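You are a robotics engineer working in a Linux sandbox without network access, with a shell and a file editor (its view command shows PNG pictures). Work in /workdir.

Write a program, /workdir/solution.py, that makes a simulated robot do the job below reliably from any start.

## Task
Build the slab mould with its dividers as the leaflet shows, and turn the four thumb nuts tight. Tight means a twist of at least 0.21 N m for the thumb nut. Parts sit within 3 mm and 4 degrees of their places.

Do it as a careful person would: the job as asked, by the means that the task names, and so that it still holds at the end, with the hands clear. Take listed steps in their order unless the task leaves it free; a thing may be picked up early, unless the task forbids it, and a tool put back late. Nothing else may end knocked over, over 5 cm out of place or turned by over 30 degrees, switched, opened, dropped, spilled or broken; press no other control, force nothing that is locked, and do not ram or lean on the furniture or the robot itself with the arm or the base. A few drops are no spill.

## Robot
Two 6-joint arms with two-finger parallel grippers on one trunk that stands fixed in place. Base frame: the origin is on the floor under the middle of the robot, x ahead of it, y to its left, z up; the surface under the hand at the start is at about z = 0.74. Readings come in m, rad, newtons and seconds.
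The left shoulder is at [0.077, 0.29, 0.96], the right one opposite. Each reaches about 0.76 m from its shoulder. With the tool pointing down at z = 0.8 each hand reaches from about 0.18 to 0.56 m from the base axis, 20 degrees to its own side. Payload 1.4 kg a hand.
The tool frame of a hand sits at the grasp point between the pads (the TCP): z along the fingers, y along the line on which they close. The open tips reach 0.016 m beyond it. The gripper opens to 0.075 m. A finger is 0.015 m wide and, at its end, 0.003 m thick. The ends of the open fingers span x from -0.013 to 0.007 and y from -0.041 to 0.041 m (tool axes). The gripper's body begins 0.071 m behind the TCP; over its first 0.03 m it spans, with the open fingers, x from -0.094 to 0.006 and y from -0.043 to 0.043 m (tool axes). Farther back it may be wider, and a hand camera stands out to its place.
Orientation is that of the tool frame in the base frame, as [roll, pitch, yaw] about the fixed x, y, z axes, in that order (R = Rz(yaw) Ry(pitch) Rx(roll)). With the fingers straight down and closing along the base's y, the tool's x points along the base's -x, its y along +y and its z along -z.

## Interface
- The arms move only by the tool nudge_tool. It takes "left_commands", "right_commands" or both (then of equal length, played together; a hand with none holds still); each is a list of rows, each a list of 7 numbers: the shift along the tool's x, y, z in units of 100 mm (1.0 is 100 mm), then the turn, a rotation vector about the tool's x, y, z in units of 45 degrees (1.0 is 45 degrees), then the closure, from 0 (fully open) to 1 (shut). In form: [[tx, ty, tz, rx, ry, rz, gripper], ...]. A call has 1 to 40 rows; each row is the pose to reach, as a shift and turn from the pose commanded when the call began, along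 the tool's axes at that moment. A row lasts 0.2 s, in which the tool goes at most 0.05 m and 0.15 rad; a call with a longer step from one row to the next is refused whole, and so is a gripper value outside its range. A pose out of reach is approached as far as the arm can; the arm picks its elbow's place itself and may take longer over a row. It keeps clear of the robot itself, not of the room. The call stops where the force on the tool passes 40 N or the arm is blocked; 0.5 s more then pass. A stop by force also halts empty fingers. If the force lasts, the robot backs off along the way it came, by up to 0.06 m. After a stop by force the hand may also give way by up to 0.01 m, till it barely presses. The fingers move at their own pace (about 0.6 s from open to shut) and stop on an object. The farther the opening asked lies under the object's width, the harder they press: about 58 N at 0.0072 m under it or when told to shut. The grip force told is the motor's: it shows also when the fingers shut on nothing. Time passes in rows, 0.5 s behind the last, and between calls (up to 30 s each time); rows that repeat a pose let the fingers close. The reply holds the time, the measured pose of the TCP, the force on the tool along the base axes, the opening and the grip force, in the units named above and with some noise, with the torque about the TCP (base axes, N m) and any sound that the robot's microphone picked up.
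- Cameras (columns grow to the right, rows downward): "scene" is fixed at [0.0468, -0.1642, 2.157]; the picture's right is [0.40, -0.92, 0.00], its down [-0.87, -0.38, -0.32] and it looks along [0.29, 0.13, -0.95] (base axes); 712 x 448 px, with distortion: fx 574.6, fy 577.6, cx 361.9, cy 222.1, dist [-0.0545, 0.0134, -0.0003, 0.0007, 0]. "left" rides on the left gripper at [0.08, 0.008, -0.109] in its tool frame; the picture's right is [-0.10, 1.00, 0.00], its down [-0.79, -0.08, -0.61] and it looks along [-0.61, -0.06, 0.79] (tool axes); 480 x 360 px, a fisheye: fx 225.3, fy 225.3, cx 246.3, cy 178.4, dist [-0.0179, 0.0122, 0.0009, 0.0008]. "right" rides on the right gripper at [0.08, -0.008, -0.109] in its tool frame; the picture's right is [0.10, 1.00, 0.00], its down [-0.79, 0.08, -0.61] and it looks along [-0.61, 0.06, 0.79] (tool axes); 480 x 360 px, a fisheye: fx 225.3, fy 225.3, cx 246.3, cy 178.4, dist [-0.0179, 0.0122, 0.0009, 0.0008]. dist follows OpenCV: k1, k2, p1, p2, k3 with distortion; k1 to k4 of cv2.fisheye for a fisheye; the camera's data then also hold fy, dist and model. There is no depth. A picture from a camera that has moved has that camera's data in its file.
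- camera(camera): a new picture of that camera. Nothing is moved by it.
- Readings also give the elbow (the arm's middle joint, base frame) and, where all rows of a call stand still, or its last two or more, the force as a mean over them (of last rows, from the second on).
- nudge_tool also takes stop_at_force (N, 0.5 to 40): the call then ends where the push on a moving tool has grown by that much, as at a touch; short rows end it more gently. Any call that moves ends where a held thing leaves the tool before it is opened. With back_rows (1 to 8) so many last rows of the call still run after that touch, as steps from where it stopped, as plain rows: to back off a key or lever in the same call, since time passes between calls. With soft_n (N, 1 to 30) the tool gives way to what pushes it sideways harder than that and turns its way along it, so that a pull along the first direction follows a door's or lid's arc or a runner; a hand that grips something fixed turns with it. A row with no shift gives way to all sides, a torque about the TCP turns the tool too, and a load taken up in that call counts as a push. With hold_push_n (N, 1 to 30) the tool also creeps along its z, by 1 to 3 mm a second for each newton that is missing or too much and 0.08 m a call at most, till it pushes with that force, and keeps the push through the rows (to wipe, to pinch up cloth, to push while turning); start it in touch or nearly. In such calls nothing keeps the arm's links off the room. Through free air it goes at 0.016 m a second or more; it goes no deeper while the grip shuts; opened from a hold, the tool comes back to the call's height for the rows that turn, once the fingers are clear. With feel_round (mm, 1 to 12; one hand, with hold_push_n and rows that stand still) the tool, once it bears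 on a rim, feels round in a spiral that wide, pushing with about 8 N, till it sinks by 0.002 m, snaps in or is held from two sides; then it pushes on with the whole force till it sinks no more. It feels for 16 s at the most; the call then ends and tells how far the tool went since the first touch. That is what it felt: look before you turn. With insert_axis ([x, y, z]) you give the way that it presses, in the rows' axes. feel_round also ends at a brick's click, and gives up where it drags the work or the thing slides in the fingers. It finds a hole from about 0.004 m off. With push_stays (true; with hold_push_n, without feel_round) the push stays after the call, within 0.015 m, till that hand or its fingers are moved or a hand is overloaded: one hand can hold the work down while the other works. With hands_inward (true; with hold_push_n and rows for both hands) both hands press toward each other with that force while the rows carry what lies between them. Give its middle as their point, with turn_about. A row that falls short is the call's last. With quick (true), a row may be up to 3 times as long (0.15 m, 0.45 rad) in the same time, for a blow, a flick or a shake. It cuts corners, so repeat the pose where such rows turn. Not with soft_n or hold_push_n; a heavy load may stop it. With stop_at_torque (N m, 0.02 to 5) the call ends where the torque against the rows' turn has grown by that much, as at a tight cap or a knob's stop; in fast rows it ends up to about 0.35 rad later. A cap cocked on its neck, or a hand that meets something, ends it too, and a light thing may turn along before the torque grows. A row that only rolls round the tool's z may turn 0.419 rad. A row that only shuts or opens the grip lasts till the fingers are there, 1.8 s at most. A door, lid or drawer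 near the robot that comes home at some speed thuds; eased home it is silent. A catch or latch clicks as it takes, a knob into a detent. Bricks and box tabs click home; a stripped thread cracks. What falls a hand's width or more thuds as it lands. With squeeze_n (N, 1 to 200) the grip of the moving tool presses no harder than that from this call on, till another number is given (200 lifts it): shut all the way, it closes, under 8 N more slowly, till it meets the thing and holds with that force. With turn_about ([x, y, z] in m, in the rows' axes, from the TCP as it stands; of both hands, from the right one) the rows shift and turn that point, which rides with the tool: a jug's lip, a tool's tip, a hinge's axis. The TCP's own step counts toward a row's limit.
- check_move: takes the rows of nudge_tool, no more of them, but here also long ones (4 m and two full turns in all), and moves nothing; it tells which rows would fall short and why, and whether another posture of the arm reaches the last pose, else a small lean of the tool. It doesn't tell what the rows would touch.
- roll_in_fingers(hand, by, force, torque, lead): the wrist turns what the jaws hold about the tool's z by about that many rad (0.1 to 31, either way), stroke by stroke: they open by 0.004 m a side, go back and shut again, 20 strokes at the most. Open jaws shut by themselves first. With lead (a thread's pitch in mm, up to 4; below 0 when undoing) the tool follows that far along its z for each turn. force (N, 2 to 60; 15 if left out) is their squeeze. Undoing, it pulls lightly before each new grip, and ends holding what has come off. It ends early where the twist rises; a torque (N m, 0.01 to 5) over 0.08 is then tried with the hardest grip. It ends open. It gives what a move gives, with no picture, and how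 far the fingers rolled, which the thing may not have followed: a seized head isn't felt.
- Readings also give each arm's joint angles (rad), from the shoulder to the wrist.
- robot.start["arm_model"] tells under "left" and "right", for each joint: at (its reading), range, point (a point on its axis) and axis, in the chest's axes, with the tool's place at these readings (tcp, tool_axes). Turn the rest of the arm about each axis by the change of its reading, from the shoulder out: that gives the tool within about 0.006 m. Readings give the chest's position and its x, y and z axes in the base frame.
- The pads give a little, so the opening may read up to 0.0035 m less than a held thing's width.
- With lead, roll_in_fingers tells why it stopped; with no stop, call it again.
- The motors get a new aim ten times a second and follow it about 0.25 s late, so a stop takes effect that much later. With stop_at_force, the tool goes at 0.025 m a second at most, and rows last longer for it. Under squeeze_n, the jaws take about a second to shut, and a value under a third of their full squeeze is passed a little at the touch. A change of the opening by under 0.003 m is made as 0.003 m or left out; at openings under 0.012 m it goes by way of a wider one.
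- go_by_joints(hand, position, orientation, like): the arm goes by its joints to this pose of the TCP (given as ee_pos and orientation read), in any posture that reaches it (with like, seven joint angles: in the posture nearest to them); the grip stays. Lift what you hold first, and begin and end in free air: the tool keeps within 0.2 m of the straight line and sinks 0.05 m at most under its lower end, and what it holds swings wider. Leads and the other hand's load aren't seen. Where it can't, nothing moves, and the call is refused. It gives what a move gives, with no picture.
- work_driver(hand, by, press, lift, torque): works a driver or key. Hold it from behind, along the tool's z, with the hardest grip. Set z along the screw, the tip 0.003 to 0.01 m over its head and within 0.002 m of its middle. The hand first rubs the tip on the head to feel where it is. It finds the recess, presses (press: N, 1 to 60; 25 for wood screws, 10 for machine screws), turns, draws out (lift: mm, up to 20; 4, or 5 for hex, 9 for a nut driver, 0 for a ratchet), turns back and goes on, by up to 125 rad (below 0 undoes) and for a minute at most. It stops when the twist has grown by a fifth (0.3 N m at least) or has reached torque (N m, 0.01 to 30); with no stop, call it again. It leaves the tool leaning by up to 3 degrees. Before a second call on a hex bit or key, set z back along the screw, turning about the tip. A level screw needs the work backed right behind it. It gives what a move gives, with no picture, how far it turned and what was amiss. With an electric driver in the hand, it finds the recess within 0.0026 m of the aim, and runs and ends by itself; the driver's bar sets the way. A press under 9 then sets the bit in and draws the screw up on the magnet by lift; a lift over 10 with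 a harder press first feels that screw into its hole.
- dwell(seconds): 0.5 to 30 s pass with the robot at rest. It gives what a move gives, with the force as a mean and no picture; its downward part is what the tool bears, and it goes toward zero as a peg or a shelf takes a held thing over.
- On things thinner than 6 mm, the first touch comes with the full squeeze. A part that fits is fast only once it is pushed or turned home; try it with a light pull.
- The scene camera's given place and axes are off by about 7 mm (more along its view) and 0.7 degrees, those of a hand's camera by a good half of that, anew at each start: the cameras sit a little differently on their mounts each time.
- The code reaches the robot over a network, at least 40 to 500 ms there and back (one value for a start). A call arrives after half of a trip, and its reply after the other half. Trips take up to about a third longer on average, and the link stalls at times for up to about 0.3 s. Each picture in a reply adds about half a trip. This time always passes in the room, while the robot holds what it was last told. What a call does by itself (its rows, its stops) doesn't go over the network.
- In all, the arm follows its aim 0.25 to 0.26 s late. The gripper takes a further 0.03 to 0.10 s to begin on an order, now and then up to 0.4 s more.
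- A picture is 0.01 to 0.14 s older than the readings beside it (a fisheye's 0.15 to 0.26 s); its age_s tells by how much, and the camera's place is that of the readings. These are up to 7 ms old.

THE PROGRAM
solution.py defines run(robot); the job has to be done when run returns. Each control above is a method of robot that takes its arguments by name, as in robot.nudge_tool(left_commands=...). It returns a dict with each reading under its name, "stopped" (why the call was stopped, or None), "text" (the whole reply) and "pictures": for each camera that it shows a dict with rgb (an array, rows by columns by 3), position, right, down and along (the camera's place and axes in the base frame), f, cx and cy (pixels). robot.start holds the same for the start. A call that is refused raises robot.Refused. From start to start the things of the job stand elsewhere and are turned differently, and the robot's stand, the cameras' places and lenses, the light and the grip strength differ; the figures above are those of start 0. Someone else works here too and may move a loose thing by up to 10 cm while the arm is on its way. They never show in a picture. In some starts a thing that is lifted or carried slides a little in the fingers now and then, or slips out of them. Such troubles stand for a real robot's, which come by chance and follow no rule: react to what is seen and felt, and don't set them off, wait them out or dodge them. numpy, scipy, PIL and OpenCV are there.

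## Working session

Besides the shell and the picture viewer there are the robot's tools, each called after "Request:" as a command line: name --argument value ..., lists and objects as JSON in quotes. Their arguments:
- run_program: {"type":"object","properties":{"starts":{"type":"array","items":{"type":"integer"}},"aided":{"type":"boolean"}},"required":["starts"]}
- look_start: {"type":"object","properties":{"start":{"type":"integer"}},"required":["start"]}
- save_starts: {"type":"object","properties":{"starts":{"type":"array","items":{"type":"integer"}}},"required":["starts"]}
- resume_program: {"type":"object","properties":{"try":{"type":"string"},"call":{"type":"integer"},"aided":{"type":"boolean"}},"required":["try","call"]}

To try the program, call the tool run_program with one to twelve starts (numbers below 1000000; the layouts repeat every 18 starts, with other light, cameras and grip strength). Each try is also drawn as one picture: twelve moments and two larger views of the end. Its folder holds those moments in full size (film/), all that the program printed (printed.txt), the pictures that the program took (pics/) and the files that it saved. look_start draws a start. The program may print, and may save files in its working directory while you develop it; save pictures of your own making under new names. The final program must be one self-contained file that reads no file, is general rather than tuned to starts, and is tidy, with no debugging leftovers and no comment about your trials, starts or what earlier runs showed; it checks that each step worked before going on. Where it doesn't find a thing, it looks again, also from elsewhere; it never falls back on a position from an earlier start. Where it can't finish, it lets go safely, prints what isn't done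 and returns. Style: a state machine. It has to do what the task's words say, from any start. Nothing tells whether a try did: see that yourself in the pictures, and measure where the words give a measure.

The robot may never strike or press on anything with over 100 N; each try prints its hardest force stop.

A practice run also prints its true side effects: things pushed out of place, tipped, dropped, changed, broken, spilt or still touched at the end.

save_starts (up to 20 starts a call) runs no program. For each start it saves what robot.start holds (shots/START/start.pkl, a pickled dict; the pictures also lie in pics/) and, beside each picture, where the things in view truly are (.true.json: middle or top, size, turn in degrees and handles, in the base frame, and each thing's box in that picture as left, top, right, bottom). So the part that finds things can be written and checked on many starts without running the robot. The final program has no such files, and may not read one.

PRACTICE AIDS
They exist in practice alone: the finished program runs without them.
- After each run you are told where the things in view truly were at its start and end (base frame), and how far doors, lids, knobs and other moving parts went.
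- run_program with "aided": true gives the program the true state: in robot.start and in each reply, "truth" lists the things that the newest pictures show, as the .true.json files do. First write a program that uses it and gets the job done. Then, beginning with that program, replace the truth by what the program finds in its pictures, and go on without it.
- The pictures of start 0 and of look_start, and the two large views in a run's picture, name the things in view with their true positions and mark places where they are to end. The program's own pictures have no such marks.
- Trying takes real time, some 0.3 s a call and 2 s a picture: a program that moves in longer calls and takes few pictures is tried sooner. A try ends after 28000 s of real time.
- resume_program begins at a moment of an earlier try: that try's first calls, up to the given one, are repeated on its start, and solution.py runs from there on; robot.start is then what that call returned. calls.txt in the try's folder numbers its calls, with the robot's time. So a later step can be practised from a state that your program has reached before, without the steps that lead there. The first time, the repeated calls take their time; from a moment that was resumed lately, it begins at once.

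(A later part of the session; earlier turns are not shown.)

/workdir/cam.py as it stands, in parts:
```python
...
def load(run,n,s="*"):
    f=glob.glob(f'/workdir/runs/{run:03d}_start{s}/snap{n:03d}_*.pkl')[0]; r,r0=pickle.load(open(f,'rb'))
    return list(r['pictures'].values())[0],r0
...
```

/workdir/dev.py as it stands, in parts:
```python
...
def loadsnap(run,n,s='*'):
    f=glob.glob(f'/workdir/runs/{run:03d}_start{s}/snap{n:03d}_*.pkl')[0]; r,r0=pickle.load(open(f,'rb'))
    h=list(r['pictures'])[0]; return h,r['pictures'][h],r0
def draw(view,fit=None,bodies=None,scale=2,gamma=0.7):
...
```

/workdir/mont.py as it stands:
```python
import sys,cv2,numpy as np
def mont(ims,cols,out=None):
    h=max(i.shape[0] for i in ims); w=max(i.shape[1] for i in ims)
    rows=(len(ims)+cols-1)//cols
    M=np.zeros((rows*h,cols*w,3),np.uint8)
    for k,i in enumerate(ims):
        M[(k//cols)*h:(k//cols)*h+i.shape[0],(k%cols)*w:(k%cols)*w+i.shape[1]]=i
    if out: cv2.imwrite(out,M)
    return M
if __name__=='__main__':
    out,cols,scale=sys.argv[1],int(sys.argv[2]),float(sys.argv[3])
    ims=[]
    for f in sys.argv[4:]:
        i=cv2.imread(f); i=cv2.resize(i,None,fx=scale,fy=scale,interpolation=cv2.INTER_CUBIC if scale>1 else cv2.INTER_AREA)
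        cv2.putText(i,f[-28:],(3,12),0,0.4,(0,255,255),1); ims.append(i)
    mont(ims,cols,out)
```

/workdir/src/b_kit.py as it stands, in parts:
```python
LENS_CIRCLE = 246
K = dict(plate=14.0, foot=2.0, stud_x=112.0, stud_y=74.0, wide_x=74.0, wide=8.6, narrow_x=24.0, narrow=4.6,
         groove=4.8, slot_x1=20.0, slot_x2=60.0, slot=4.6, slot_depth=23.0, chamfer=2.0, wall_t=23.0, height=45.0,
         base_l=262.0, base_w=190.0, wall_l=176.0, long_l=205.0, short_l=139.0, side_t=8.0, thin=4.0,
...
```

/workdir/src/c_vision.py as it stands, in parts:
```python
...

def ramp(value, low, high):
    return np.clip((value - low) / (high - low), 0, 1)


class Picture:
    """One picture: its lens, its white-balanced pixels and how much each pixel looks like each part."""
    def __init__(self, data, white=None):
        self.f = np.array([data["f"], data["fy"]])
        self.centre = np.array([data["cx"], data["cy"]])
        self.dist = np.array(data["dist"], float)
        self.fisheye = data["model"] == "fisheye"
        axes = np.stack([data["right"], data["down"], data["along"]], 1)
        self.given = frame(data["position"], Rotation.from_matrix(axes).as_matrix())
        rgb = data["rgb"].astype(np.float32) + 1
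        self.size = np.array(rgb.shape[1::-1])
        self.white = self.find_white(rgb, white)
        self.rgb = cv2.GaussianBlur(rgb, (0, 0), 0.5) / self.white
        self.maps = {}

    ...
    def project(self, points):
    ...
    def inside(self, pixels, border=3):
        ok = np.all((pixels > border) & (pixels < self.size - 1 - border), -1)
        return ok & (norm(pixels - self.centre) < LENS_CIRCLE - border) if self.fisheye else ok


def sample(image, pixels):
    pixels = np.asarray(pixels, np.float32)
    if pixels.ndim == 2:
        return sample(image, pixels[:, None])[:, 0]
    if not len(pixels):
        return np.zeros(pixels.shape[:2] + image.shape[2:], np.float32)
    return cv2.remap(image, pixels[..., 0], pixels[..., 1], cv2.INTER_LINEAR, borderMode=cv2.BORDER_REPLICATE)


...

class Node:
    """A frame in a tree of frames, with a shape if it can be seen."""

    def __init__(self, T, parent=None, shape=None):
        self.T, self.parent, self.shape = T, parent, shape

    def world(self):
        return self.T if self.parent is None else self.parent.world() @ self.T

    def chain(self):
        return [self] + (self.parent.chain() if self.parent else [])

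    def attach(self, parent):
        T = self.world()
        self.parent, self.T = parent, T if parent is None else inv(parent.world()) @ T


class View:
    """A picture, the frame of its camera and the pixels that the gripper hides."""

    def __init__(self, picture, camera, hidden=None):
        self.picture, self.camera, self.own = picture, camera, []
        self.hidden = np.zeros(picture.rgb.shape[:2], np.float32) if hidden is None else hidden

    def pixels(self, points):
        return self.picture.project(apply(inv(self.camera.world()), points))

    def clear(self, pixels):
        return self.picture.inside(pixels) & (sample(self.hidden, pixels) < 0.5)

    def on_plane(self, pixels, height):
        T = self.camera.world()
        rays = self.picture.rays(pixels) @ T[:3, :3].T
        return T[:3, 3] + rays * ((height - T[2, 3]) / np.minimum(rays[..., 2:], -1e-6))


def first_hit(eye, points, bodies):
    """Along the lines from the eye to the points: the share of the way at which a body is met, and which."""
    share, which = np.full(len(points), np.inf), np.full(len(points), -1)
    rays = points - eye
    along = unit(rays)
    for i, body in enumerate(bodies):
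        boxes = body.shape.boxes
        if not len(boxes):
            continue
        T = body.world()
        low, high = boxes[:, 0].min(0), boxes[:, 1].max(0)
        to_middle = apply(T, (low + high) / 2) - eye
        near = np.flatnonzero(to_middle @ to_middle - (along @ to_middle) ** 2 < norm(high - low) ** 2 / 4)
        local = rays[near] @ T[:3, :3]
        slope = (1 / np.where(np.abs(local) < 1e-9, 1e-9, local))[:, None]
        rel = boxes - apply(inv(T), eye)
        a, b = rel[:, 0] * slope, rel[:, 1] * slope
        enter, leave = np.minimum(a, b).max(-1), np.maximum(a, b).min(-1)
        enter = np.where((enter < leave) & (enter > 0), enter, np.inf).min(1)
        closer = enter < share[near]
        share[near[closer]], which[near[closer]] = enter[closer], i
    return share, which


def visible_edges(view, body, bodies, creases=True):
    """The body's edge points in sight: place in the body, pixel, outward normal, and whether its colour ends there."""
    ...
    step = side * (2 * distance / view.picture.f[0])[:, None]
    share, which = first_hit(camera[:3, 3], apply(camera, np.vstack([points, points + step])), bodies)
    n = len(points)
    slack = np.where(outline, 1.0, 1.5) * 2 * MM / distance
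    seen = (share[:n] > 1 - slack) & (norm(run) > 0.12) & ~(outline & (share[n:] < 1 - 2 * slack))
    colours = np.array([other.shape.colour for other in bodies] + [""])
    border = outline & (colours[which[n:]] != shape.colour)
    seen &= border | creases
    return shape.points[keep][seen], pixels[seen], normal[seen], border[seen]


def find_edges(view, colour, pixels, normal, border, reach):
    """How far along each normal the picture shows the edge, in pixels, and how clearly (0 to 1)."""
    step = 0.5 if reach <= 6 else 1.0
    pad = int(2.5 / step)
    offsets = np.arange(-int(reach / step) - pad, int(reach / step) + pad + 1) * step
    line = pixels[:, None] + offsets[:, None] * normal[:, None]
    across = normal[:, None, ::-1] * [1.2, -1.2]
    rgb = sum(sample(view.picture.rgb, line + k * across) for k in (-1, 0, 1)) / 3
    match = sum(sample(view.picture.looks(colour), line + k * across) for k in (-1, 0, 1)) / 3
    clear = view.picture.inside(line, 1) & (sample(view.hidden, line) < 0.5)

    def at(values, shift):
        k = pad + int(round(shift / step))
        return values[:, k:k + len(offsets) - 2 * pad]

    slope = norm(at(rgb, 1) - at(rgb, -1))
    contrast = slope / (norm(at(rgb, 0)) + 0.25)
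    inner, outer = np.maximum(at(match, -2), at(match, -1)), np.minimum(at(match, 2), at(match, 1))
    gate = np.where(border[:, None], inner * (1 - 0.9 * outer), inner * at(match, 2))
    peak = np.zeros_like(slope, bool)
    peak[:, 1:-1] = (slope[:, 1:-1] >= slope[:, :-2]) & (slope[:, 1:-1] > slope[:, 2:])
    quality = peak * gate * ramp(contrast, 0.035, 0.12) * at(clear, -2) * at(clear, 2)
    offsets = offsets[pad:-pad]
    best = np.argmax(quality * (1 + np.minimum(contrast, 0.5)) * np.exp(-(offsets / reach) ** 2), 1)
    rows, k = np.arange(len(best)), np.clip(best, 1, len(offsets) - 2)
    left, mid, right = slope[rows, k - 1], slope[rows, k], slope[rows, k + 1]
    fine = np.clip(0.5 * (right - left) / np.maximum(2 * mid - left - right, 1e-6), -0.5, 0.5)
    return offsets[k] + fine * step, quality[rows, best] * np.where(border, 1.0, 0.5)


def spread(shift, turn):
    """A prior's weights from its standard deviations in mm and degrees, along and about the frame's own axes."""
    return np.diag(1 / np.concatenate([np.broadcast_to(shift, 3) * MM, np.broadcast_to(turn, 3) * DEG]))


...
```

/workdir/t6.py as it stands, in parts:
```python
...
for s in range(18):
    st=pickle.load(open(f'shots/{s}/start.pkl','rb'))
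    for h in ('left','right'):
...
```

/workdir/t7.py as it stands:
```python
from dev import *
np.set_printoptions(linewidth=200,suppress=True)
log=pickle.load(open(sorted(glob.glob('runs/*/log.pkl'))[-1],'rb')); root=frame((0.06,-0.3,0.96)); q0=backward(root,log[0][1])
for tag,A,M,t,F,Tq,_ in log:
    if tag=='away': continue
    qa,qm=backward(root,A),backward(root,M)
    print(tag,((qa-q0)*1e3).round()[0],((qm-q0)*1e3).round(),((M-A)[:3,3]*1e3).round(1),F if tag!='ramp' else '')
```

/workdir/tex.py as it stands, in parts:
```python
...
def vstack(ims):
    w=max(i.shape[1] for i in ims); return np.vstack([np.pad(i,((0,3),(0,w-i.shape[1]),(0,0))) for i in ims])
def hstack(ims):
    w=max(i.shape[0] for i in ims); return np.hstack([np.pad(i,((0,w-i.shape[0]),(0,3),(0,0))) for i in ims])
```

```bash
cd /workdir; python3 t7.py
```

```text
go 0.0 [ 1. -7. 11. -5. -3.  7.] [-1.5 -0.9  0.1] [-0.8, -0.3, -0.4]
ramp 3.0 [ 3. -3.  8. -2.  0.  5.] [ 0.2 -0.4  1.2] 
ramp 6.0 [8. 4. 7. 5. 4. 7.] [-0.1  0.4  0.6] 
ramp 9.0 [ 9.  5. 15.  5.  8.  6.] [-0.1 -0.6  0.1] 
ramp 12.0 [14. 10. 15.  9.  9.  6.] [ 0.1 -0.1  0. ] 
ramp 15.0 [15. 11. 17. 13. 13. 13.] [ 0.4 -0.4  0.9] 
ramp 18.0 [19. 14. 21. 14. 15. 16.] [0.6 0.2 0.7] 
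ramp 21.0 [20. 20. 20. 23. 17. 16.] [ 0.7 -0.9  0.8] 
ramp 24.0 [23. 19. 31. 21. 19. 18.] [ 0.1 -1.5  0.2] 
ramp 21.0 [20. 20. 26. 20. 19. 20.] [-0.7 -1.4 -0.8] 
ramp 18.0 [18. 20. 19. 20. 19. 19.] [-1.  -0.5 -1.1] 
ramp 15.0 [15. 19. 15. 20. 17. 19.] [-1.7 -0.2 -1.4] 
ramp 12.0 [13. 15. 13. 14. 14. 18.] [-1.5  0.3 -1.4] 
ramp 9.0 [11.  8. 15.  8. 10. 18.] [-2.1  0.2 -1.2] 
ramp 6.0 [ 8.  9.  1. 11. 10.  7.] [-0.7  1.2 -0.1] 
ramp 3.0 [2. 7. 2. 7. 9. 6.] [-1.4  0.2 -1.5] 
ramp 0.0 [ 2.  1.  4. -2.  3.  7.] [-1.6  0.9 -1.4] 
ramp -3.0 [ 0.  2. -6. -0. -5.  3.] [-0.9  0.8 -1.2] 
ramp -6.0 [-7. -0. -7. -2. -3.  1.] [-1.3 -0.4 -2. ] 
ramp -9.0 [-7. -7. -3. -9. -6. -6.] [-2.3  0.3 -2.5] 
ramp -12.0 [-10. -10.  -9. -13.  -7.  -8.] [-1.7  1.1 -1.6] 
ramp -15.0 [-14. -14.  -8. -19. -12.  -9.] [-1.7  0.5 -2. ] 
ramp -18.0 [-15. -16. -15. -18. -19. -12.] [-1.6  0.4 -1.6] 
ramp -21.0 [-19. -17. -22. -17. -19. -12.] [-1.7  0.7 -1.4] 
ramp -24.0 [-23. -24. -19. -25. -21. -16.] [-1.8  0.2 -1.5] 
ramp -21.0 [-21. -23. -17. -24. -22. -18.] [-0.5 -0.3 -0.5] 
ramp -18.0 [-18. -18. -23. -14. -20. -16.] [0.5 0.  1.2] 
ramp -15.0 [-17. -18. -13. -17. -15. -17.] [ 0.5 -0.6  0.8] 
ramp -12.0 [-13. -16.  -8. -16. -14. -17.] [ 0.6 -0.7  0.6] 
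ramp -9.0 [-10.  -7. -16.  -3. -13. -16.] [ 1.5 -0.8  1.2] 
ramp -6.0 [ -9.  -6.  -8.  -5.  -5. -14.] [ 0.9 -0.7  0.5] 
ramp -3.0 [-4. -4. -6. -2. -4. -5.] [ 1.2 -0.   1.3] 
ramp 0.0 [-1.  2. -7.  6. -2. -4.] [ 0.9 -0.4  1. ] 
wait 0.0 [-1.  2. -7.  6. -2. -3.] [ 0.9 -0.3  0.9] [-0.3, -0.2, 0.1]
wait 0.0 [-1.  2. -7.  6. -2. -3.] [ 0.9 -0.3  0.9] [-0.3, 0.0, 0.9]
back 0.0 [ 2. -2.  5. -1. -6.  4.] [-1.2 -0.8 -0.8] [-1.4, -0.3, -0.1]
back 0.0 [-1.  2. -1. -5. -2.  1.] [ 1.4  0.1 -0.4] [1.7, 0.8, 0.1]
back 0.0 [-2. -1. -0. -1. -0. -4.] [ 1.1 -0.7  0.7] [0.3, 0.8, -0.3]
back 0.0 [-0.  3. -1.  5. -5.  1.] [-0.7 -1.4 -1.2] [0.1, 0.3, -0.3]
back 0.0 [ 3.  1.  1. -8. -3.  2.] [ 0.9  1.3 -0.7] [0.7, 0.4, -0.6]
back 0.0 [-1. -1. -2. 10.  4.  2.] [-1.7 -0.6  0.5] [-0.6, -0.3, -0.2]
back 0.0 [-3. -1. -0. 11. -2.  1.] [-1.6 -2.6  0.2] [-1.2, -1.4, -0.2]
dither 0.0 [ 0. -3.  6. -1.  1.  2.] [-1.2 -0.2 -0.1] [0.5, -0.4, 0.7]
back 0.0 [ 0.  4. -3.  2.  4.  6.] [-0.6  0.8 -0.9] [0.5, 0.6, 0.4]
dither 0.0 [-0. -2.  8. -4.  0.  1.] [-1.2 -0.6 -1. ] [-0.8, -0.9, -0.8]
back 0.0 [ 3.  6. -0. -5. -1.  6.] [-0.1  1.3 -2.4] [0.4, -1.2, -0.7]
dither 0.0 [ 0. -2.  2.  1. -0. -1.] [-0.6 -0.3  0.2] [1.4, 0.0, 0.6]
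back 0.0 [ 0.  1.  1.  5. -6. -3.] [-0.8 -1.6 -0.6] [-1.0, 0.3, -0.6]
dither 0.0 [ 1. -2.  4. -3. -1.  2.] [-0.5 -0.1 -0.4] [0.0, 0.2, 0.6]
back 0.0 [-1. -3.  2. -4.  3.  1.] [0.4 0.4 0.7] [-0.1, -0.9, -0.9]
dither 0.0 [ 1. -2.  3. -2. -1.  1.] [-0.5  0.  -0.1] [1.4, 1.1, -1.3]
back 0.0 [-2.  4. -1.  0.  2. -1.] [ 0.1 -0.3 -1.3] [2.0, 0.7, -0.7]
dither1 0.0 [ 1.  2. -1.  2.  2.  2.] [-0.6  0.4 -0.4] [0.2, 0.0, -0.2]
back 0.0 [ 1. -5.  4. -5. -3.  4.] [0.  0.  0.9] [-1.4, -0.3, -0.3]
dither1 0.0 [ 2.  1. -0.  1. -1.  1.] [-0.5  0.3 -0.4] [-0.7, 0.1, 0.0]
back 0.0 [ 1.  4.  2. -5.  2. -5.] [-0.1  0.6 -2.2] [0.6, 0.0, 0.0]
dither1 0.0 [ 0.  1. -3.  4. -0. -0.] [-0.2 -0.1  0.1] [0.7, 0.5, -0.2]
back 0.0 [-0. -0.  6.  2. -4.  5.] [-1.9 -1.8 -1.6] [-0.1, -0.1, -0.2]
dither1 0.0 [ 0.  3. -9.  5.  2. -0.] [1.  0.9 1.1] [-0.6, -0.9, 0.2]
back 0.0 [-2.  1.  4. -6.  2.  3.] [ 0.1 -0.2 -1.2] [1.9, 1.2, 0.3]
dither1 0.0 [-1. -3.  8. -3.  1. -1.] [-1.  -1.  -0.7] [1.2, 0.2, 0.6]
```

```bash
cd /workdir; cat > t8.py <<'E'
from dev import *
ims=[]
for s in (1,4,5,6,8,11,14,15,16):
    st=pickle.load(open(f'shots/{s}/start.pkl','rb')); P=Picture(st['pictures']['scene']); v=View(P,Node(P.given))
    xs,ys=np.meshgrid(np.arange(0.95,0.15,-0.0025),np.arange(0.6,-0.8,-0.0025),indexing='ij')
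    px=v.pixels(np.stack([xs,ys,xs*0+TABLE],-1)); im=(np.clip(sample(P.rgb,px)/1.3,0,1)**0.8*255)[...,::-1].astype('u1').copy()
    cv2.putText(im,f'{s} {P.given[:3,3].round(2)}',(3,12),0,0.45,(0,255,255),1); ims.append(im)
mont(ims,3,'v/a.png')
E
python3 t8.py
```

```text
(no output)
```

View /workdir/v/a.png

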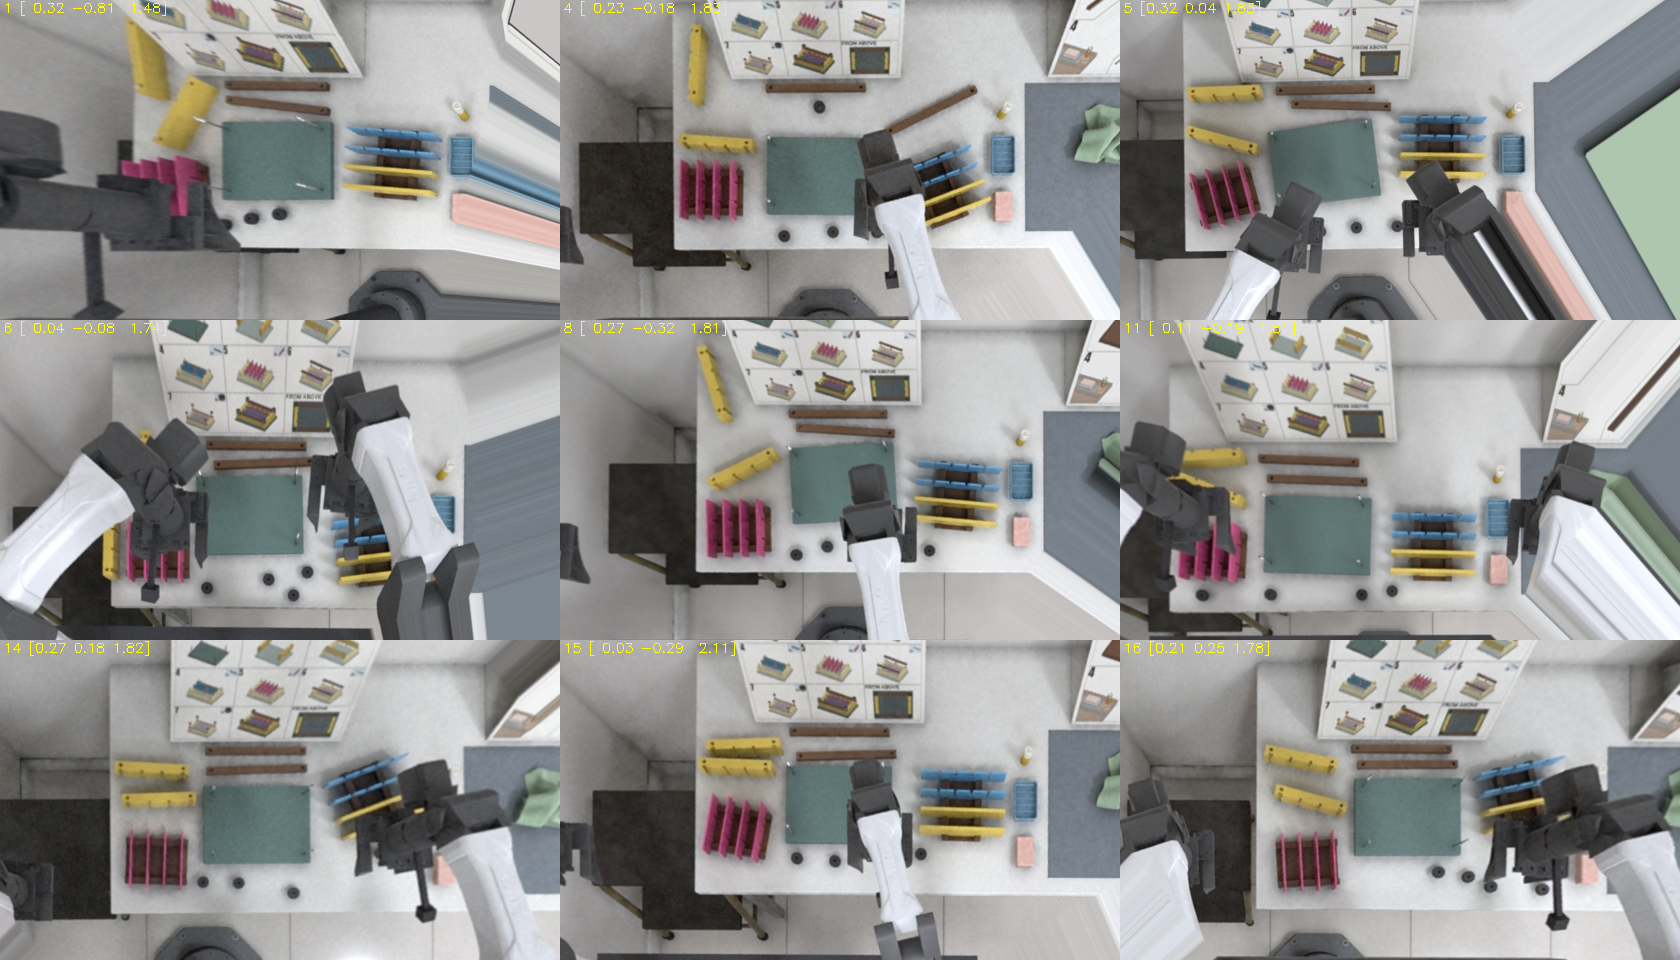

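```bash
cd /workdir; mkdir -p old; cp -r src old/src0; cp dev.py old/dev0.py; rm src/b_kit.py
cat > src/a_geo.py <<'E'
import itertools

import cv2
import numpy as np
from scipy.spatial.transform import Rotation

MM = 1e-3
DEG = np.pi / 180
TABLE = 0.74
X, Y, Z = np.eye(3)
DOWN = np.diag([-1.0, 1, -1, 1])


class Trouble(Exception):
    """A step has not worked."""


# ---------------------------------------------------------------- rigid motions (single or stacked)

def norm(v):
    return np.linalg.norm(v, axis=-1)


def unit(v):
    v = np.asarray(v, float)
    return v / np.maximum(norm(v)[..., None], 1e-12)


def ramp(value, low, high):
    return np.clip((value - low) / (high - low), 0, 1)


def wrap(angle, period=2 * np.pi):
    return (angle + period / 2) % period - period / 2


def grid(*axes):
    """Every combination of the values, as one flat array for each axis."""
    return [values.ravel() for values in np.meshgrid(*axes, indexing="ij")]


def frame(shift=(0, 0, 0), turn=(0, 0, 0)):
    shift, turn = np.broadcast_arrays(np.asarray(shift, float), np.asarray(turn, float))
    T = np.zeros(shift.shape[:-1] + (4, 4))
    T[..., :3, :3] = Rotation.from_rotvec(turn.reshape(-1, 3).copy()).as_matrix().reshape(turn.shape + (3,))
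    T[..., :3, 3], T[..., 3, 3] = shift, 1
    return T


def spin(axis, angle):
    return frame(turn=np.multiply.outer(angle, axis))


def slide(axis, distance):
    return frame(np.multiply.outer(distance, axis))


def planar(x, y, z, yaw):
    return frame(np.stack(np.broadcast_arrays(x, y, z), -1), np.multiply.outer(yaw, Z))


def inv(T):
    out = T.copy()
    out[..., :3, :3] = np.swapaxes(T[..., :3, :3], -1, -2)
    out[..., :3, 3] = -np.einsum("...ji,...j->...i", T[..., :3, :3], T[..., :3, 3])
    return out


def apply(T, points):
    points = np.asarray(points, float)
    if points.ndim == 1:
        return T[..., :3, :3] @ points + T[..., :3, 3]
    return points @ np.swapaxes(T[..., :3, :3], -1, -2) + T[..., None, :3, 3]


def twist(T):
    turn = Rotation.from_matrix(T[..., :3, :3].reshape(-1, 3, 3)).as_rotvec()
    return np.concatenate([T[..., :3, 3], turn.reshape(T.shape[:-2] + (3,))], -1)


def untwist(v):
    return frame(v[..., :3], v[..., 3:])


def between(A, B, share):
    return A @ untwist(np.multiply.outer(share, twist(inv(A) @ B)))


def raised(T, height):
    return slide(Z, height) @ T


def yaw_of(T):
    return np.arctan2(T[..., 1, 0], T[..., 0, 0])


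def tilt_of(T):
    return np.arccos(np.clip(T[..., 2, 2], -1, 1))


def sigma(shift, turn):
    """Six standard deviations from mm and degrees."""
    return np.concatenate([np.broadcast_to(shift, 3) * MM, np.broadcast_to(turn, 3) * DEG])
E
cat > src/b_shapes.py <<'E'
# ---------------------------------------------------------------- the kit (drawn in mm)

PLATE, HEIGHT, STUD_TOP, BAR_HEIGHT, NUT_HEIGHT = 14, 45, 89, 12, 16
STUDS = [(x, y) for x in (-112, 112) for y in (-74, 74)]
CHAMFER = 2


def circle(radius, x=0.0, y=0.0, n=20):
    return [(x + radius * np.cos(a), y + radius * np.sin(a)) for a in np.arange(n) * 2 * np.pi / n]


class Shape:
    """Points along a thing's edges with the normals of the faces that meet there, and boxes that fill it."""

    def __init__(self, name, colour="", boxes=()):
        self.name, self.colour = name, colour
        self.points, self.tangent, self.face_a, self.face_b = (np.zeros((0, 3)) for _ in range(4))
        self.boxes = np.zeros((0, 2, 3))
        for box in boxes:
            self.box(*box)

    def edge(self, p, q, a, b, step=3.0):
        p, q = np.array(p, float), np.array(q, float)
        n = max(1, int(norm(q - p) / step + 0.13))
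        self.points = np.vstack([self.points, (p + np.outer((np.arange(n) + 0.5) / n, q - p)) * MM])
        self.tangent = np.vstack([self.tangent, np.tile(unit(q - p), (n, 1))])
        self.face_a = np.vstack([self.face_a, np.tile(unit(a), (n, 1))])
        self.face_b = np.vstack([self.face_b, np.tile(unit(b), (n, 1))])

    def prism(self, outline, u, v, w, low, high, rims=True, uprights=True):
        """The outline runs anticlockwise in the axes u, v; it is drawn out along w."""
        corners = [a * u + b * v for a, b in outline]
        sides = list(zip(corners, corners[1:] + corners[:1]))
        out = [unit(((q - p) @ v) * u - ((q - p) @ u) * v) for p, q in sides]
        for i, (p, q) in enumerate(sides):
            if rims:
                self.edge(p + low * w, q + low * w, out[i], -w)
                self.edge(p + high * w, q + high * w, out[i], w)
            if uprights and out[i - 1] @ (q - p) < 0:
                self.edge(p + low * w, p + high * w, out[i - 1], out[i])

    def hole(self, x, y, top):
        ring = [np.array([a, b, top - 1.7]) for a, b in circle(3.3, x, y, 12)]
        for p, q in zip(ring, ring[1:] + ring[:1]):
            self.edge(p, q, Z + 0.45 * unit(np.cross(Z, q - p)), Z - 0.45 * unit(np.cross(Z, q - p)))

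    def box(self, x0, x1, y0, y1, z0, z1):
        self.boxes = np.vstack([self.boxes, [np.sort([[x0, y0, z0], [x1, y1, z1]], axis=0) * MM]])
        self.low, self.high = self.boxes[:, 0].min(0), self.boxes[:, 1].max(0)

    def block(self, x, y, z0, z1):
        self.prism([(-x, -y), (x, -y), (x, y), (-x, y)], X, Y, Z, z0, z1)
        self.box(-x, x, -y, y, z0, z1)
        return self

    def filling(self, step):
        """Points that fill the box round the thing."""
        return np.stack(grid(*(np.linspace(a, b, int((b - a) / step) + 2) for a, b in zip(self.low, self.high))), 1)


def make_base():
    shape = Shape("base", "green").block(131, 95, 2, PLATE)
    for x, y in STUDS:
        shape.box(x - 3, x + 3, y - 3, y + 3, PLATE, STUD_TOP)
    return shape


def make_end_wall():
    half, face, back = 88, 11.5, 6.7
    shape = Shape("end wall", "yellow", [(-half, half, -face, back, 0, HEIGHT)])
    grooves = ((74, 4.3), (24, 2.3), (-24, 2.3), (-74, 4.3))
    for c in (0, CHAMFER):
        outline = [(-half, -face), (half, -face), (half, face)]
        for x, w in grooves:
            outline += [(x + w + c, face), (x + w + c, back), (x - w - c, back), (x - w - c, face)]
        shape.prism(outline + [(-half, face)], X, Y, Z, CHAMFER - c, HEIGHT - CHAMFER + c, rims=c > 0, uprights=c == 0)
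    cuts = [half] + [x + s * w for x, w in grooves for s in (1, -1)] + [-half]
    for a, b in zip(cuts[::2], cuts[1::2]):
        shape.box(a, b, back, face, 0, HEIGHT)
    for x in (-74, 74):
        shape.hole(x, -2.5, HEIGHT)
    return shape


def make_divider(name, colour, half, slots, slots_up):
    def level(z):
        return z if slots_up else HEIGHT - z

    shape = Shape(name, colour, [(-half, half, -2, 2, level(0), level(22))])
    cuts = [half] + [x + s * 2.3 for x in slots for s in (1, -1)] + [-half]
    for a, b in zip(cuts[::2], cuts[1::2]):
        shape.box(a, b, -2, 2, level(22), level(HEIGHT))
    outline = [(-half, 0), (half, 0), (half, HEIGHT)]
    for a, b in zip(cuts[1:-1:2], cuts[2::2]):
        outline += [(a + CHAMFER, HEIGHT), (a, HEIGHT - CHAMFER), (a, 22), (b, 22), (b, HEIGHT - CHAMFER), (b - CHAMFER, HEIGHT)]
    outline = [(x, level(z)) for x, z in outline + [(-half, HEIGHT)]]
    shape.prism(outline if slots_up else outline[::-1], X, Z, Y, -2, 2)
    return shape


def make_bar():
    shape = Shape("clamp bar", "brown").block(124, 9, 0, BAR_HEIGHT)
    for x in (-112, 112):
        shape.hole(x, 0, BAR_HEIGHT)
    return shape


def make_nut():
    shape = Shape("thumb nut", "black", [(-a, a, -b, b, 0, NUT_HEIGHT) for a, b in ((12.5, 5), (5, 12.5), (9.5, 9.5))])
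    shape.prism(circle(14.3, n=28), X, Y, Z, 0, NUT_HEIGHT)
    return shape


def make_rack(x, y):
    shape = Shape("rack", "brown", [(-x, x, -y, y, 0, 6), (-x, 16 - x, -y, y, 6, 18), (x - 16, x, -y, y, 6, 18)])
    outline = [(-x, 0), (x, 0), (x, 18), (x - 16, 18), (x - 16, 6), (16 - x, 6), (16 - x, 18), (-x, 18)]
    shape.prism(outline, X, Z, Y, -y, y)
    return shape


BASE, END_WALL, BAR, NUT = make_base(), make_end_wall(), make_bar(), make_nut()
SIDE_WALL = Shape("side wall", "yellow").block(102.5, 4, 0, HEIGHT)
LONG_DIVIDER = make_divider("long divider", "blue", 102.5, (60, 20, -20, -60), True)
SHORT_DIVIDER = make_divider("short divider", "pink", 69.5, (24, -24), False)
LONG_RACK, SHORT_RACK = make_rack(48, 83.5), make_rack(56, 76)
RACK_LOADS = {LONG_RACK: [(SIDE_WALL, -67.5), (SIDE_WALL, -22.5), (LONG_DIVIDER, 22.5), (LONG_DIVIDER, 67.5)],
              SHORT_RACK: [(SHORT_DIVIDER, y) for y in (-60, -20, 20, 60)]}

# The places of the parts on the base, in the leaflet's order.
SEATS = {shape: [planar(x * MM, y * MM, z * MM, yaw * DEG) for x, y, z, yaw in seats] for shape, seats in (
    (END_WALL, [(109.5, 0, PLATE, 90), (-109.5, 0, PLATE, -90)]),
    (SIDE_WALL, [(0, y, PLATE, 0) for y in (74, -74)]),
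    (LONG_DIVIDER, [(0, y, PLATE, 0) for y in (24, -24)]),
    (SHORT_DIVIDER, [(x, 0, PLATE, 90) for x in (60, 20, -20, -60)]),
    (BAR, [(0, y, PLATE + HEIGHT, 0) for y in (74, -74)]),
    (NUT, [(x, y, PLATE + HEIGHT + BAR_HEIGHT, 0) for x, y in STUDS]))}
E
python3 - <<'E'
s=open('/workdir/src/c_vision.py').read()
s=s.replace('''def ramp(value, low, high):
    return np.clip((value - low) / (high - low), 0, 1)

''','''LENS_CIRCLE = 246

''')
s=s.replace('''frame(data["position"], Rotation.from_matrix(axes).as_matrix())''','''frame(data["position"], Rotation.from_matrix(axes).as_rotvec())''')
a=s.index('class Node:'); b=s.index('class View:')
s=s[:a]+'''class Node:
    """A frame in a tree of frames, with a shape if it can be seen."""

    def __init__(self, T, parent=None, shape=None):
        self.T, self.parent, self.shape = T, parent, shape

    def world(self):
        return self.T if self.parent is None else self.parent.world() @ self.T

    def chain(self):
        return [self] + (self.parent.chain() if self.parent else [])

    def attach(self, parent):
        T = self.world()
        self.parent, self.T = parent, T if parent is None else inv(parent.world()) @ T

    def sensitivity(self):
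        return np.eye(6)

    def correct(self, change, fitted=None):
        self.T = self.T @ untwist(change) if fitted is None else fitted


'''+s[b:]
a=s.index('class View:'); b=s.index('def first_hit')
s=s[:a]+'''class View:
    """A picture, the frame of its camera and the pixels that the robot hides."""

    def __init__(self, picture, camera, pieces=()):
        self.picture, self.camera = picture, camera
        hidden = np.zeros(picture.rgb.shape[:2], np.uint8)
        for piece in pieces:
            points = apply(inv(camera.world()), piece)
            points = points[points[:, 2] > 0.005]
            if len(points) > 2:
                cv2.fillConvexPoly(hidden, cv2.convexHull(picture.project(points).clip(-2e3, 2e3).astype(np.int32)), 1)
        self.hidden = cv2.dilate(hidden, np.ones((7, 7), np.uint8))

    def pixels(self, points):
        return self.picture.project(apply(inv(self.camera.world()), points))

    def clear(self, pixels, border=3):
        return self.picture.inside(pixels, border) & (sample(self.hidden, pixels) == 0)


'''+s[b:]
s=s.replace('''        boxes = body.shape.boxes
        if not len(boxes):
            continue
        T = body.world()
        low, high = boxes[:, 0].min(0), boxes[:, 1].max(0)
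''','''        T, boxes, low, high = body.world(), body.shape.boxes, body.shape.low, body.shape.high
''')
s=s.replace("clear = view.picture.inside(line, 1) & (sample(view.hidden, line) < 0.5)","clear = view.clear(line, 1)")
s=s.replace('''    return shape.points[keep][seen], pixels[seen]''','''    return shape.points[keep][seen], pixels[seen]''')
s=s.replace('''        return np.zeros(pixels.shape[:2] + image.shape[2:], np.float32)''','''        return np.zeros(pixels.shape[:2] + image.shape[2:], image.dtype)''')
a=s.index('def spread(')
s=s[:a]+'''class Marks:
    """Where one picture shows the edges of one body."""

    def __init__(self, view, body, bodies, reach):
        self.view, self.body = view, body
        self.points, pixels, self.normal, self.border = visible_edges(view, body, bodies, creases=reach <= 4)
        offset, self.quality = find_edges(view, body.shape.colour, pixels, self.normal, self.border, reach)
        self.target = pixels + offset[:, None] * self.normal

    def errors(self):
        return np.sum((self.target - self.view.pixels(apply(self.body.world(), self.points))) * self.normal, 1)

    def agree(self):
        return (self.quality > np.where(self.border, 0.3, 0.15)) & (np.abs(self.errors()) < 1.0)


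class Fit:
    """Moves the free frames until the edges of the watched bodies lie on the edges in the pictures."""

    def __init__(self, pairs, bodies, free, covariance, reaches=(12, 8, 5, 3, 2.5), guess=None):
        self.free, self.before = free, [node.T for node in free]
        self.prior = np.linalg.inv(covariance)
        for node, T in (guess or {}).items():
            node.T = T
        for reach in reaches:
            self.marks = [Marks(view, body, bodies, reach) for view, body in pairs]
            for scale in (reach / 2, reach / 4, reach / 6):
                self.solve(max(scale, 0.5))
        self.after = [node.T for node in free]
        self.expected, self.found, self.details = ({body: 0 for _, body in pairs} for _ in range(3))
        for marks in self.marks:
            agree = marks.agree()
            self.expected[marks.body] += int(marks.border.sum())
            self.found[marks.body] += int(np.sum(agree & marks.border))
            self.details[marks.body] += int(agree.sum())
        self.change = self.moves()
        for node, T in zip(free, self.before):
            node.T = T

    def moves(self):
        return twist(inv(np.array(self.before)) @ np.array([node.T for node in self.free])).ravel()

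    def solve(self, scale):
        H, g = self.prior.copy(), -self.prior @ self.moves()
        for marks in self.marks:
            seer, seen = marks.view.camera.chain(), marks.body.chain()
            signs = [(node in seen) - (node in seer) for node in self.free]
            if not len(marks.points) or not any(signs):
                continue
            world = apply(marks.body.world(), marks.points)
            pixels = marks.view.pixels(world + np.vstack([np.zeros(3), np.eye(3) * 1e-5])[:, None])
            error = np.sum((marks.target - pixels[0]) * marks.normal, 1)
            gradient = np.sum((pixels[1:] - pixels[0]) * marks.normal, -1).T / 1e-5
            J, columns = [], []
            for i in np.flatnonzero(signs):
                T = self.free[i].world()
                local = signs[i] * gradient @ T[:3, :3]
                J += [local, np.cross(apply(inv(T), world), local)]
                columns += range(6 * i, 6 * i + 6)
            J = np.hstack(J)
            weighted = J * (marks.quality / (1 + (error / scale) ** 2) ** 2 / max(scale, 1.0) ** 2)[:, None]
            H[np.ix_(columns, columns)] += weighted.T @ J
            g[columns] += weighted.T @ error
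        self.covariance = np.linalg.inv(H)
        for node, change in zip(self.free, (self.covariance @ g).reshape(-1, 6)):
            node.T = node.T @ untwist(change)

    def support(self, *bodies):
        """The share of the outline in sight that the pictures confirm."""
        return sum(self.found.get(b, 0) for b in bodies) / max(sum(self.expected.get(b, 0) for b in bodies), 12)


class Belief:
    """One Kalman filter over the errors of all frames and of the arms' calibrations."""

    def __init__(self):
        self.covariance, self.rows = np.zeros((0, 0)), {}

    def loosen(self, node, noise, keep=1.0):
        """Adds doubt about a frame; with keep at 0 all that was known of it is forgotten."""
        if node not in self.rows:
            self.rows[node] = slice(len(self.covariance), len(self.covariance) + len(noise))
            self.covariance = np.pad(self.covariance, (0, len(noise)))
        rows = self.rows[node]
        self.covariance[:, rows] *= keep
        self.covariance.T[:, rows] *= keep
        self.covariance[rows, rows] += np.diag(noise ** 2)

    def selector(self, nodes):
        A = np.zeros((6 * len(nodes), len(self.covariance)))
        for i, node in enumerate(nodes):
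            A[6 * i:6 * i + 6, self.rows[node]] = node.sensitivity()
        return A

    def fit(self, pairs, bodies, **options):
        chains = [node for view, body in pairs for node in view.camera.chain() + body.chain()]
        free = [node for node in self.rows if node in chains]
        A = self.selector(free)
        return Fit(pairs, bodies, free, A @ self.covariance @ A.T, **options)

    def absorb(self, fit):
        gain = self.covariance @ self.selector(fit.free).T @ fit.prior
        change, fitted = gain @ fit.change, dict(zip(fit.free, fit.after))
        self.covariance -= gain @ (np.linalg.inv(fit.prior) - fit.covariance) @ gain.T
        self.covariance = (self.covariance + self.covariance.T) / 2
        for node, rows in self.rows.items():
            node.correct(change[rows], fitted.get(node))
'''
open('/workdir/src/c_vision.py','w').write(s)
E
cat > src/d_kin.py <<'E'
# ---------------------------------------------------------------- the arms' geometry

SIDES = {"left": 1, "right": -1}
SHOULDER, UPPER_ARM, FOREARM, WRIST_LINK = 0.02, 0.264, 0.2523, 0.074
WRIST_TO_TCP = np.array([0.044, 0, 0.1664])
LINKS = np.array([[0, 0, 0], [SHOULDER, 0, 0], [0, 0, UPPER_ARM], [0, 0, FOREARM], [0, 0, WRIST_LINK], [0, 0, 0]])
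AXES = np.array([Z, Y, Y, Y, -X, Z])
# Swivel, shoulder, elbow (0 when straight), wrist pitch, wrist lean and roll.
JOINT_LOW = np.array([-2.0, -1.5, 0.16, -1.29, -1.53, -2.055])
JOINT_HIGH = np.array([2.0, 2.05, 2.8, 1.772, 1.53, 2.055])
WIDEST = 0.075


def forward(root, q):
    """The frames of the six joints and of the tool, for any number of postures."""
    frames = [root]
    for i in range(6):
        frames.append(frames[-1] @ frame(LINKS[i], q[..., i, None] * AXES[i]))
    return np.stack(frames[1:] + [frames[-1] @ frame(WRIST_TO_TCP)], -3)


def backward(root, T):
    """The posture for each tool pose; beyond reach the elbow angle goes below zero."""
    T = inv(root) @ T
    R = T[..., :3, :3]
    wrist = T[..., :3, 3] - R @ WRIST_TO_TCP
    swivel = np.arctan2(wrist[..., 1], wrist[..., 0])
    c, s = np.cos(swivel)[..., None], np.sin(swivel)[..., None]
    out, side, up = c * R[..., 0, :] + s * R[..., 1, :], c * R[..., 1, :] - s * R[..., 0, :], R[..., 2, :]
    pitch = np.arctan2(out[..., 2], -up[..., 2])
    u = np.hypot(wrist[..., 0], wrist[..., 1]) - SHOULDER - WRIST_LINK * np.sin(pitch)
    v = wrist[..., 2] + WRIST_LINK * np.cos(pitch)
    cosine = (u * u + v * v - UPPER_ARM ** 2 - FOREARM ** 2) / (2 * UPPER_ARM * FOREARM)
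    bend = np.arccos(np.clip(cosine, -1, 1))
    shoulder = np.arctan2(u, v) - np.arctan2(FOREARM * np.sin(bend), UPPER_ARM + FOREARM * np.cos(bend))
    ahead = -np.cos(pitch)[..., None] * out - np.sin(pitch)[..., None] * up
    return np.stack([swivel, shoulder, bend - np.sqrt(2 * np.maximum(cosine - 1, 0)), np.pi - pitch - shoulder - bend,
                     np.arcsin(np.clip(side[..., 2], -1, 1)), np.arctan2(-ahead[..., 1], ahead[..., 0])], -1)


def leeway(q):
    """How far a posture is from the nearest joint limit."""
    return np.minimum(q - JOINT_LOW, JOINT_HIGH - q).min(-1)


def gravity_load(q):
    """Roughly the torque that the arm's own weight puts on each joint."""
    upper, fore, wrist = np.sin(np.cumsum(q[..., 1:4], -1)).T if q.ndim < 3 else np.moveaxis(np.sin(np.cumsum(q[..., 1:4], -1)), -1, 0)
    lean = -0.67 * np.sin(q[..., 4]) * np.cos(q[..., 1:4].sum(-1))
    pitch = wrist * (0.94 + 0.67 * np.cos(q[..., 4]))
    return np.stack([0 * upper, 9.6 * upper + 5.4 * fore + pitch, 5.4 * fore + pitch, pitch, lean, 0 * upper], -1)


# A finger from its tip upward: height along the tool, far edge, thickness. Its near edge is straight.
FINGER = np.array([(16, -5.5, 2.2), (11, -9.3, 2.4), (5.8, -13, 3.2), (-2.6, -20.8, 4.7), (-13.5, -30.3, 6.6),
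                   (-24, -39.5, 10.7), (-34.4, -48.5, 15), (-44, -57, 19), (-54, -66, 22.8), (-70, -80, 22.8)])
FINGER_POINTS = np.array([(x, y, z) for z, far, thick in FINGER for y in (0, thick)
                          for x in np.linspace(far, min(8.3, 18 - 0.8 * z), 3 + int(-far / 9))]) * MM
# The rest of the arm as boxes, with the frame that carries each.
LIMBS = [(6, Shape("gripper", boxes=[(-94, 8, -46, 46, -101, -71)])),
         (6, Shape("wrist", boxes=[(-80, -8, -36, 36, -200, -101)])),
         (6, Shape("camera", boxes=[(64, 106, -26, 26, -138, -97)])),
         (6, Shape("stalk", boxes=[(-8, 70, -10, 10, -135, -108)])),
         (3, Shape("wrist link", boxes=[(-45, 45, -45, 45, -40, 110)])),
         (2, Shape("forearm", boxes=[(-75, 35, -40, 40, -40, 250)])),
         (1, Shape("upper arm", boxes=[(-40, 40, -45, 45, 0, 264)]))]
LIMB_POINTS = [shape.filling(0.02 if link == 6 else 0.05) for link, shape in LIMBS]
FINGERS = Shape("fingers", boxes=[(-14, 9, -9, 9, 0, 16), (-35, 9, -14, 14, -20, 0), (-80, 9, -30, 30, -71, -20)])


def make_finger(side):
    """The edges of a finger that the hand's own camera sees."""
    shape = Shape("finger", "black")
    outer = np.array([(8.02, 2.18, 10.93), (8.22, 6.46, -13.47), (8.66, 22.8, -54.12)]) * [1, side, 1]
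    inner = np.array([(-5.44, 0, 15.63), (-13.03, -0.29, 5.79), (-20.79, 0.03, -2.63), (-48.47, 1.81, -34.41)]) * [1, side, 1]
    for p, q in zip(outer, outer[1:]):
        shape.edge(p, q, X, (-0.8, side, 0.6), 2.0)
    for p, q in zip(inner, inner[1:]):
        shape.edge(p, q, (0.1, -side, 0), (-1, 0, 0.6), 2.0)
    return shape


FINGER_EDGES = {side: make_finger(side) for side in (-1, 1)}


def finger_points(width, side):
    return (FINGER_POINTS + Y * width / 2) * [1, side, 1]
E
python3 - <<'E'
s=open('/workdir/src/d_kin.py').read()
s=s.replace("np.sin(np.cumsum(q[..., 1:4], -1)).T if q.ndim < 3 else ","")
open('/workdir/src/d_kin.py','w').write(s)
E
python3 - <<'E'
import pickle
st=pickle.load(open('/workdir/shots/3/start.pkl','rb')); print([k for k in st]); print({k:(v if k!='rgb' else 0) for k,v in st['pictures']['left'].items()}); print(st['arm_model']['left']['range'])
E
head -5 runs/009_start13/calls.txt | cut -c1-200; ls runs/009_start13 runs/009_start13/film
```

```text
['stopped', 'text', 't', 'left_ee_pos', 'left_orientation', 'left_wrist_force', 'left_ft_torque', 'left_gripper_width', 'left_gripper_force', 'left_joint angles', 'left_elbow', 'right_ee_pos', 'right_orientation', 'right_wrist_force', 'right_ft_torque', 'right_gripper_width', 'right_gripper_force', 'right_joint angles', 'right_elbow', 'chest position', 'chest axes', 'pictures', 'arm_model']
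{'position': array([0.2134, 0.4148, 1.0908]), 'right': array([0.0919, 0.9957, 0.0069]), 'down': array([ 0.7894, -0.0771,  0.609 ]), 'along': array([ 0.607 , -0.0504, -0.7931]), 'f': 225.3, 'cx': 246.3, 'cy': 178.4, 'fy': 225.3, 'dist': array([-0.0179,  0.0122,  0.0009,  0.0008]), 'model': 'fisheye', 'age_s': 0.221, 'rgb': 0}
[[-2.58309, 3.01942], [-1.53589, 2.05949], [0.0, 0.0], [0.03491, 3.05433], [-1.53589, 1.53589], [0.03491, 3.10669], [-2.05949, 2.05949]]
1 3.0 s nudge_tool
2 3.9 s nudge_tool
3 4.9 s nudge_tool
4 5.8 s nudge_tool
5 6.8 s nudge_tool
runs/009_start13:
calls.txt
film
film.png
log.pkl
pics
printed.txt
solution.py

runs/009_start13/film:
00_0s.png
01_12s.png
02_17s.png
03_29s.png
04_42s.png
05_53s.png
06_59s.png
07_74s.png
08_90s.png
09_101s.png
10_106s.png
11_117s.png
```

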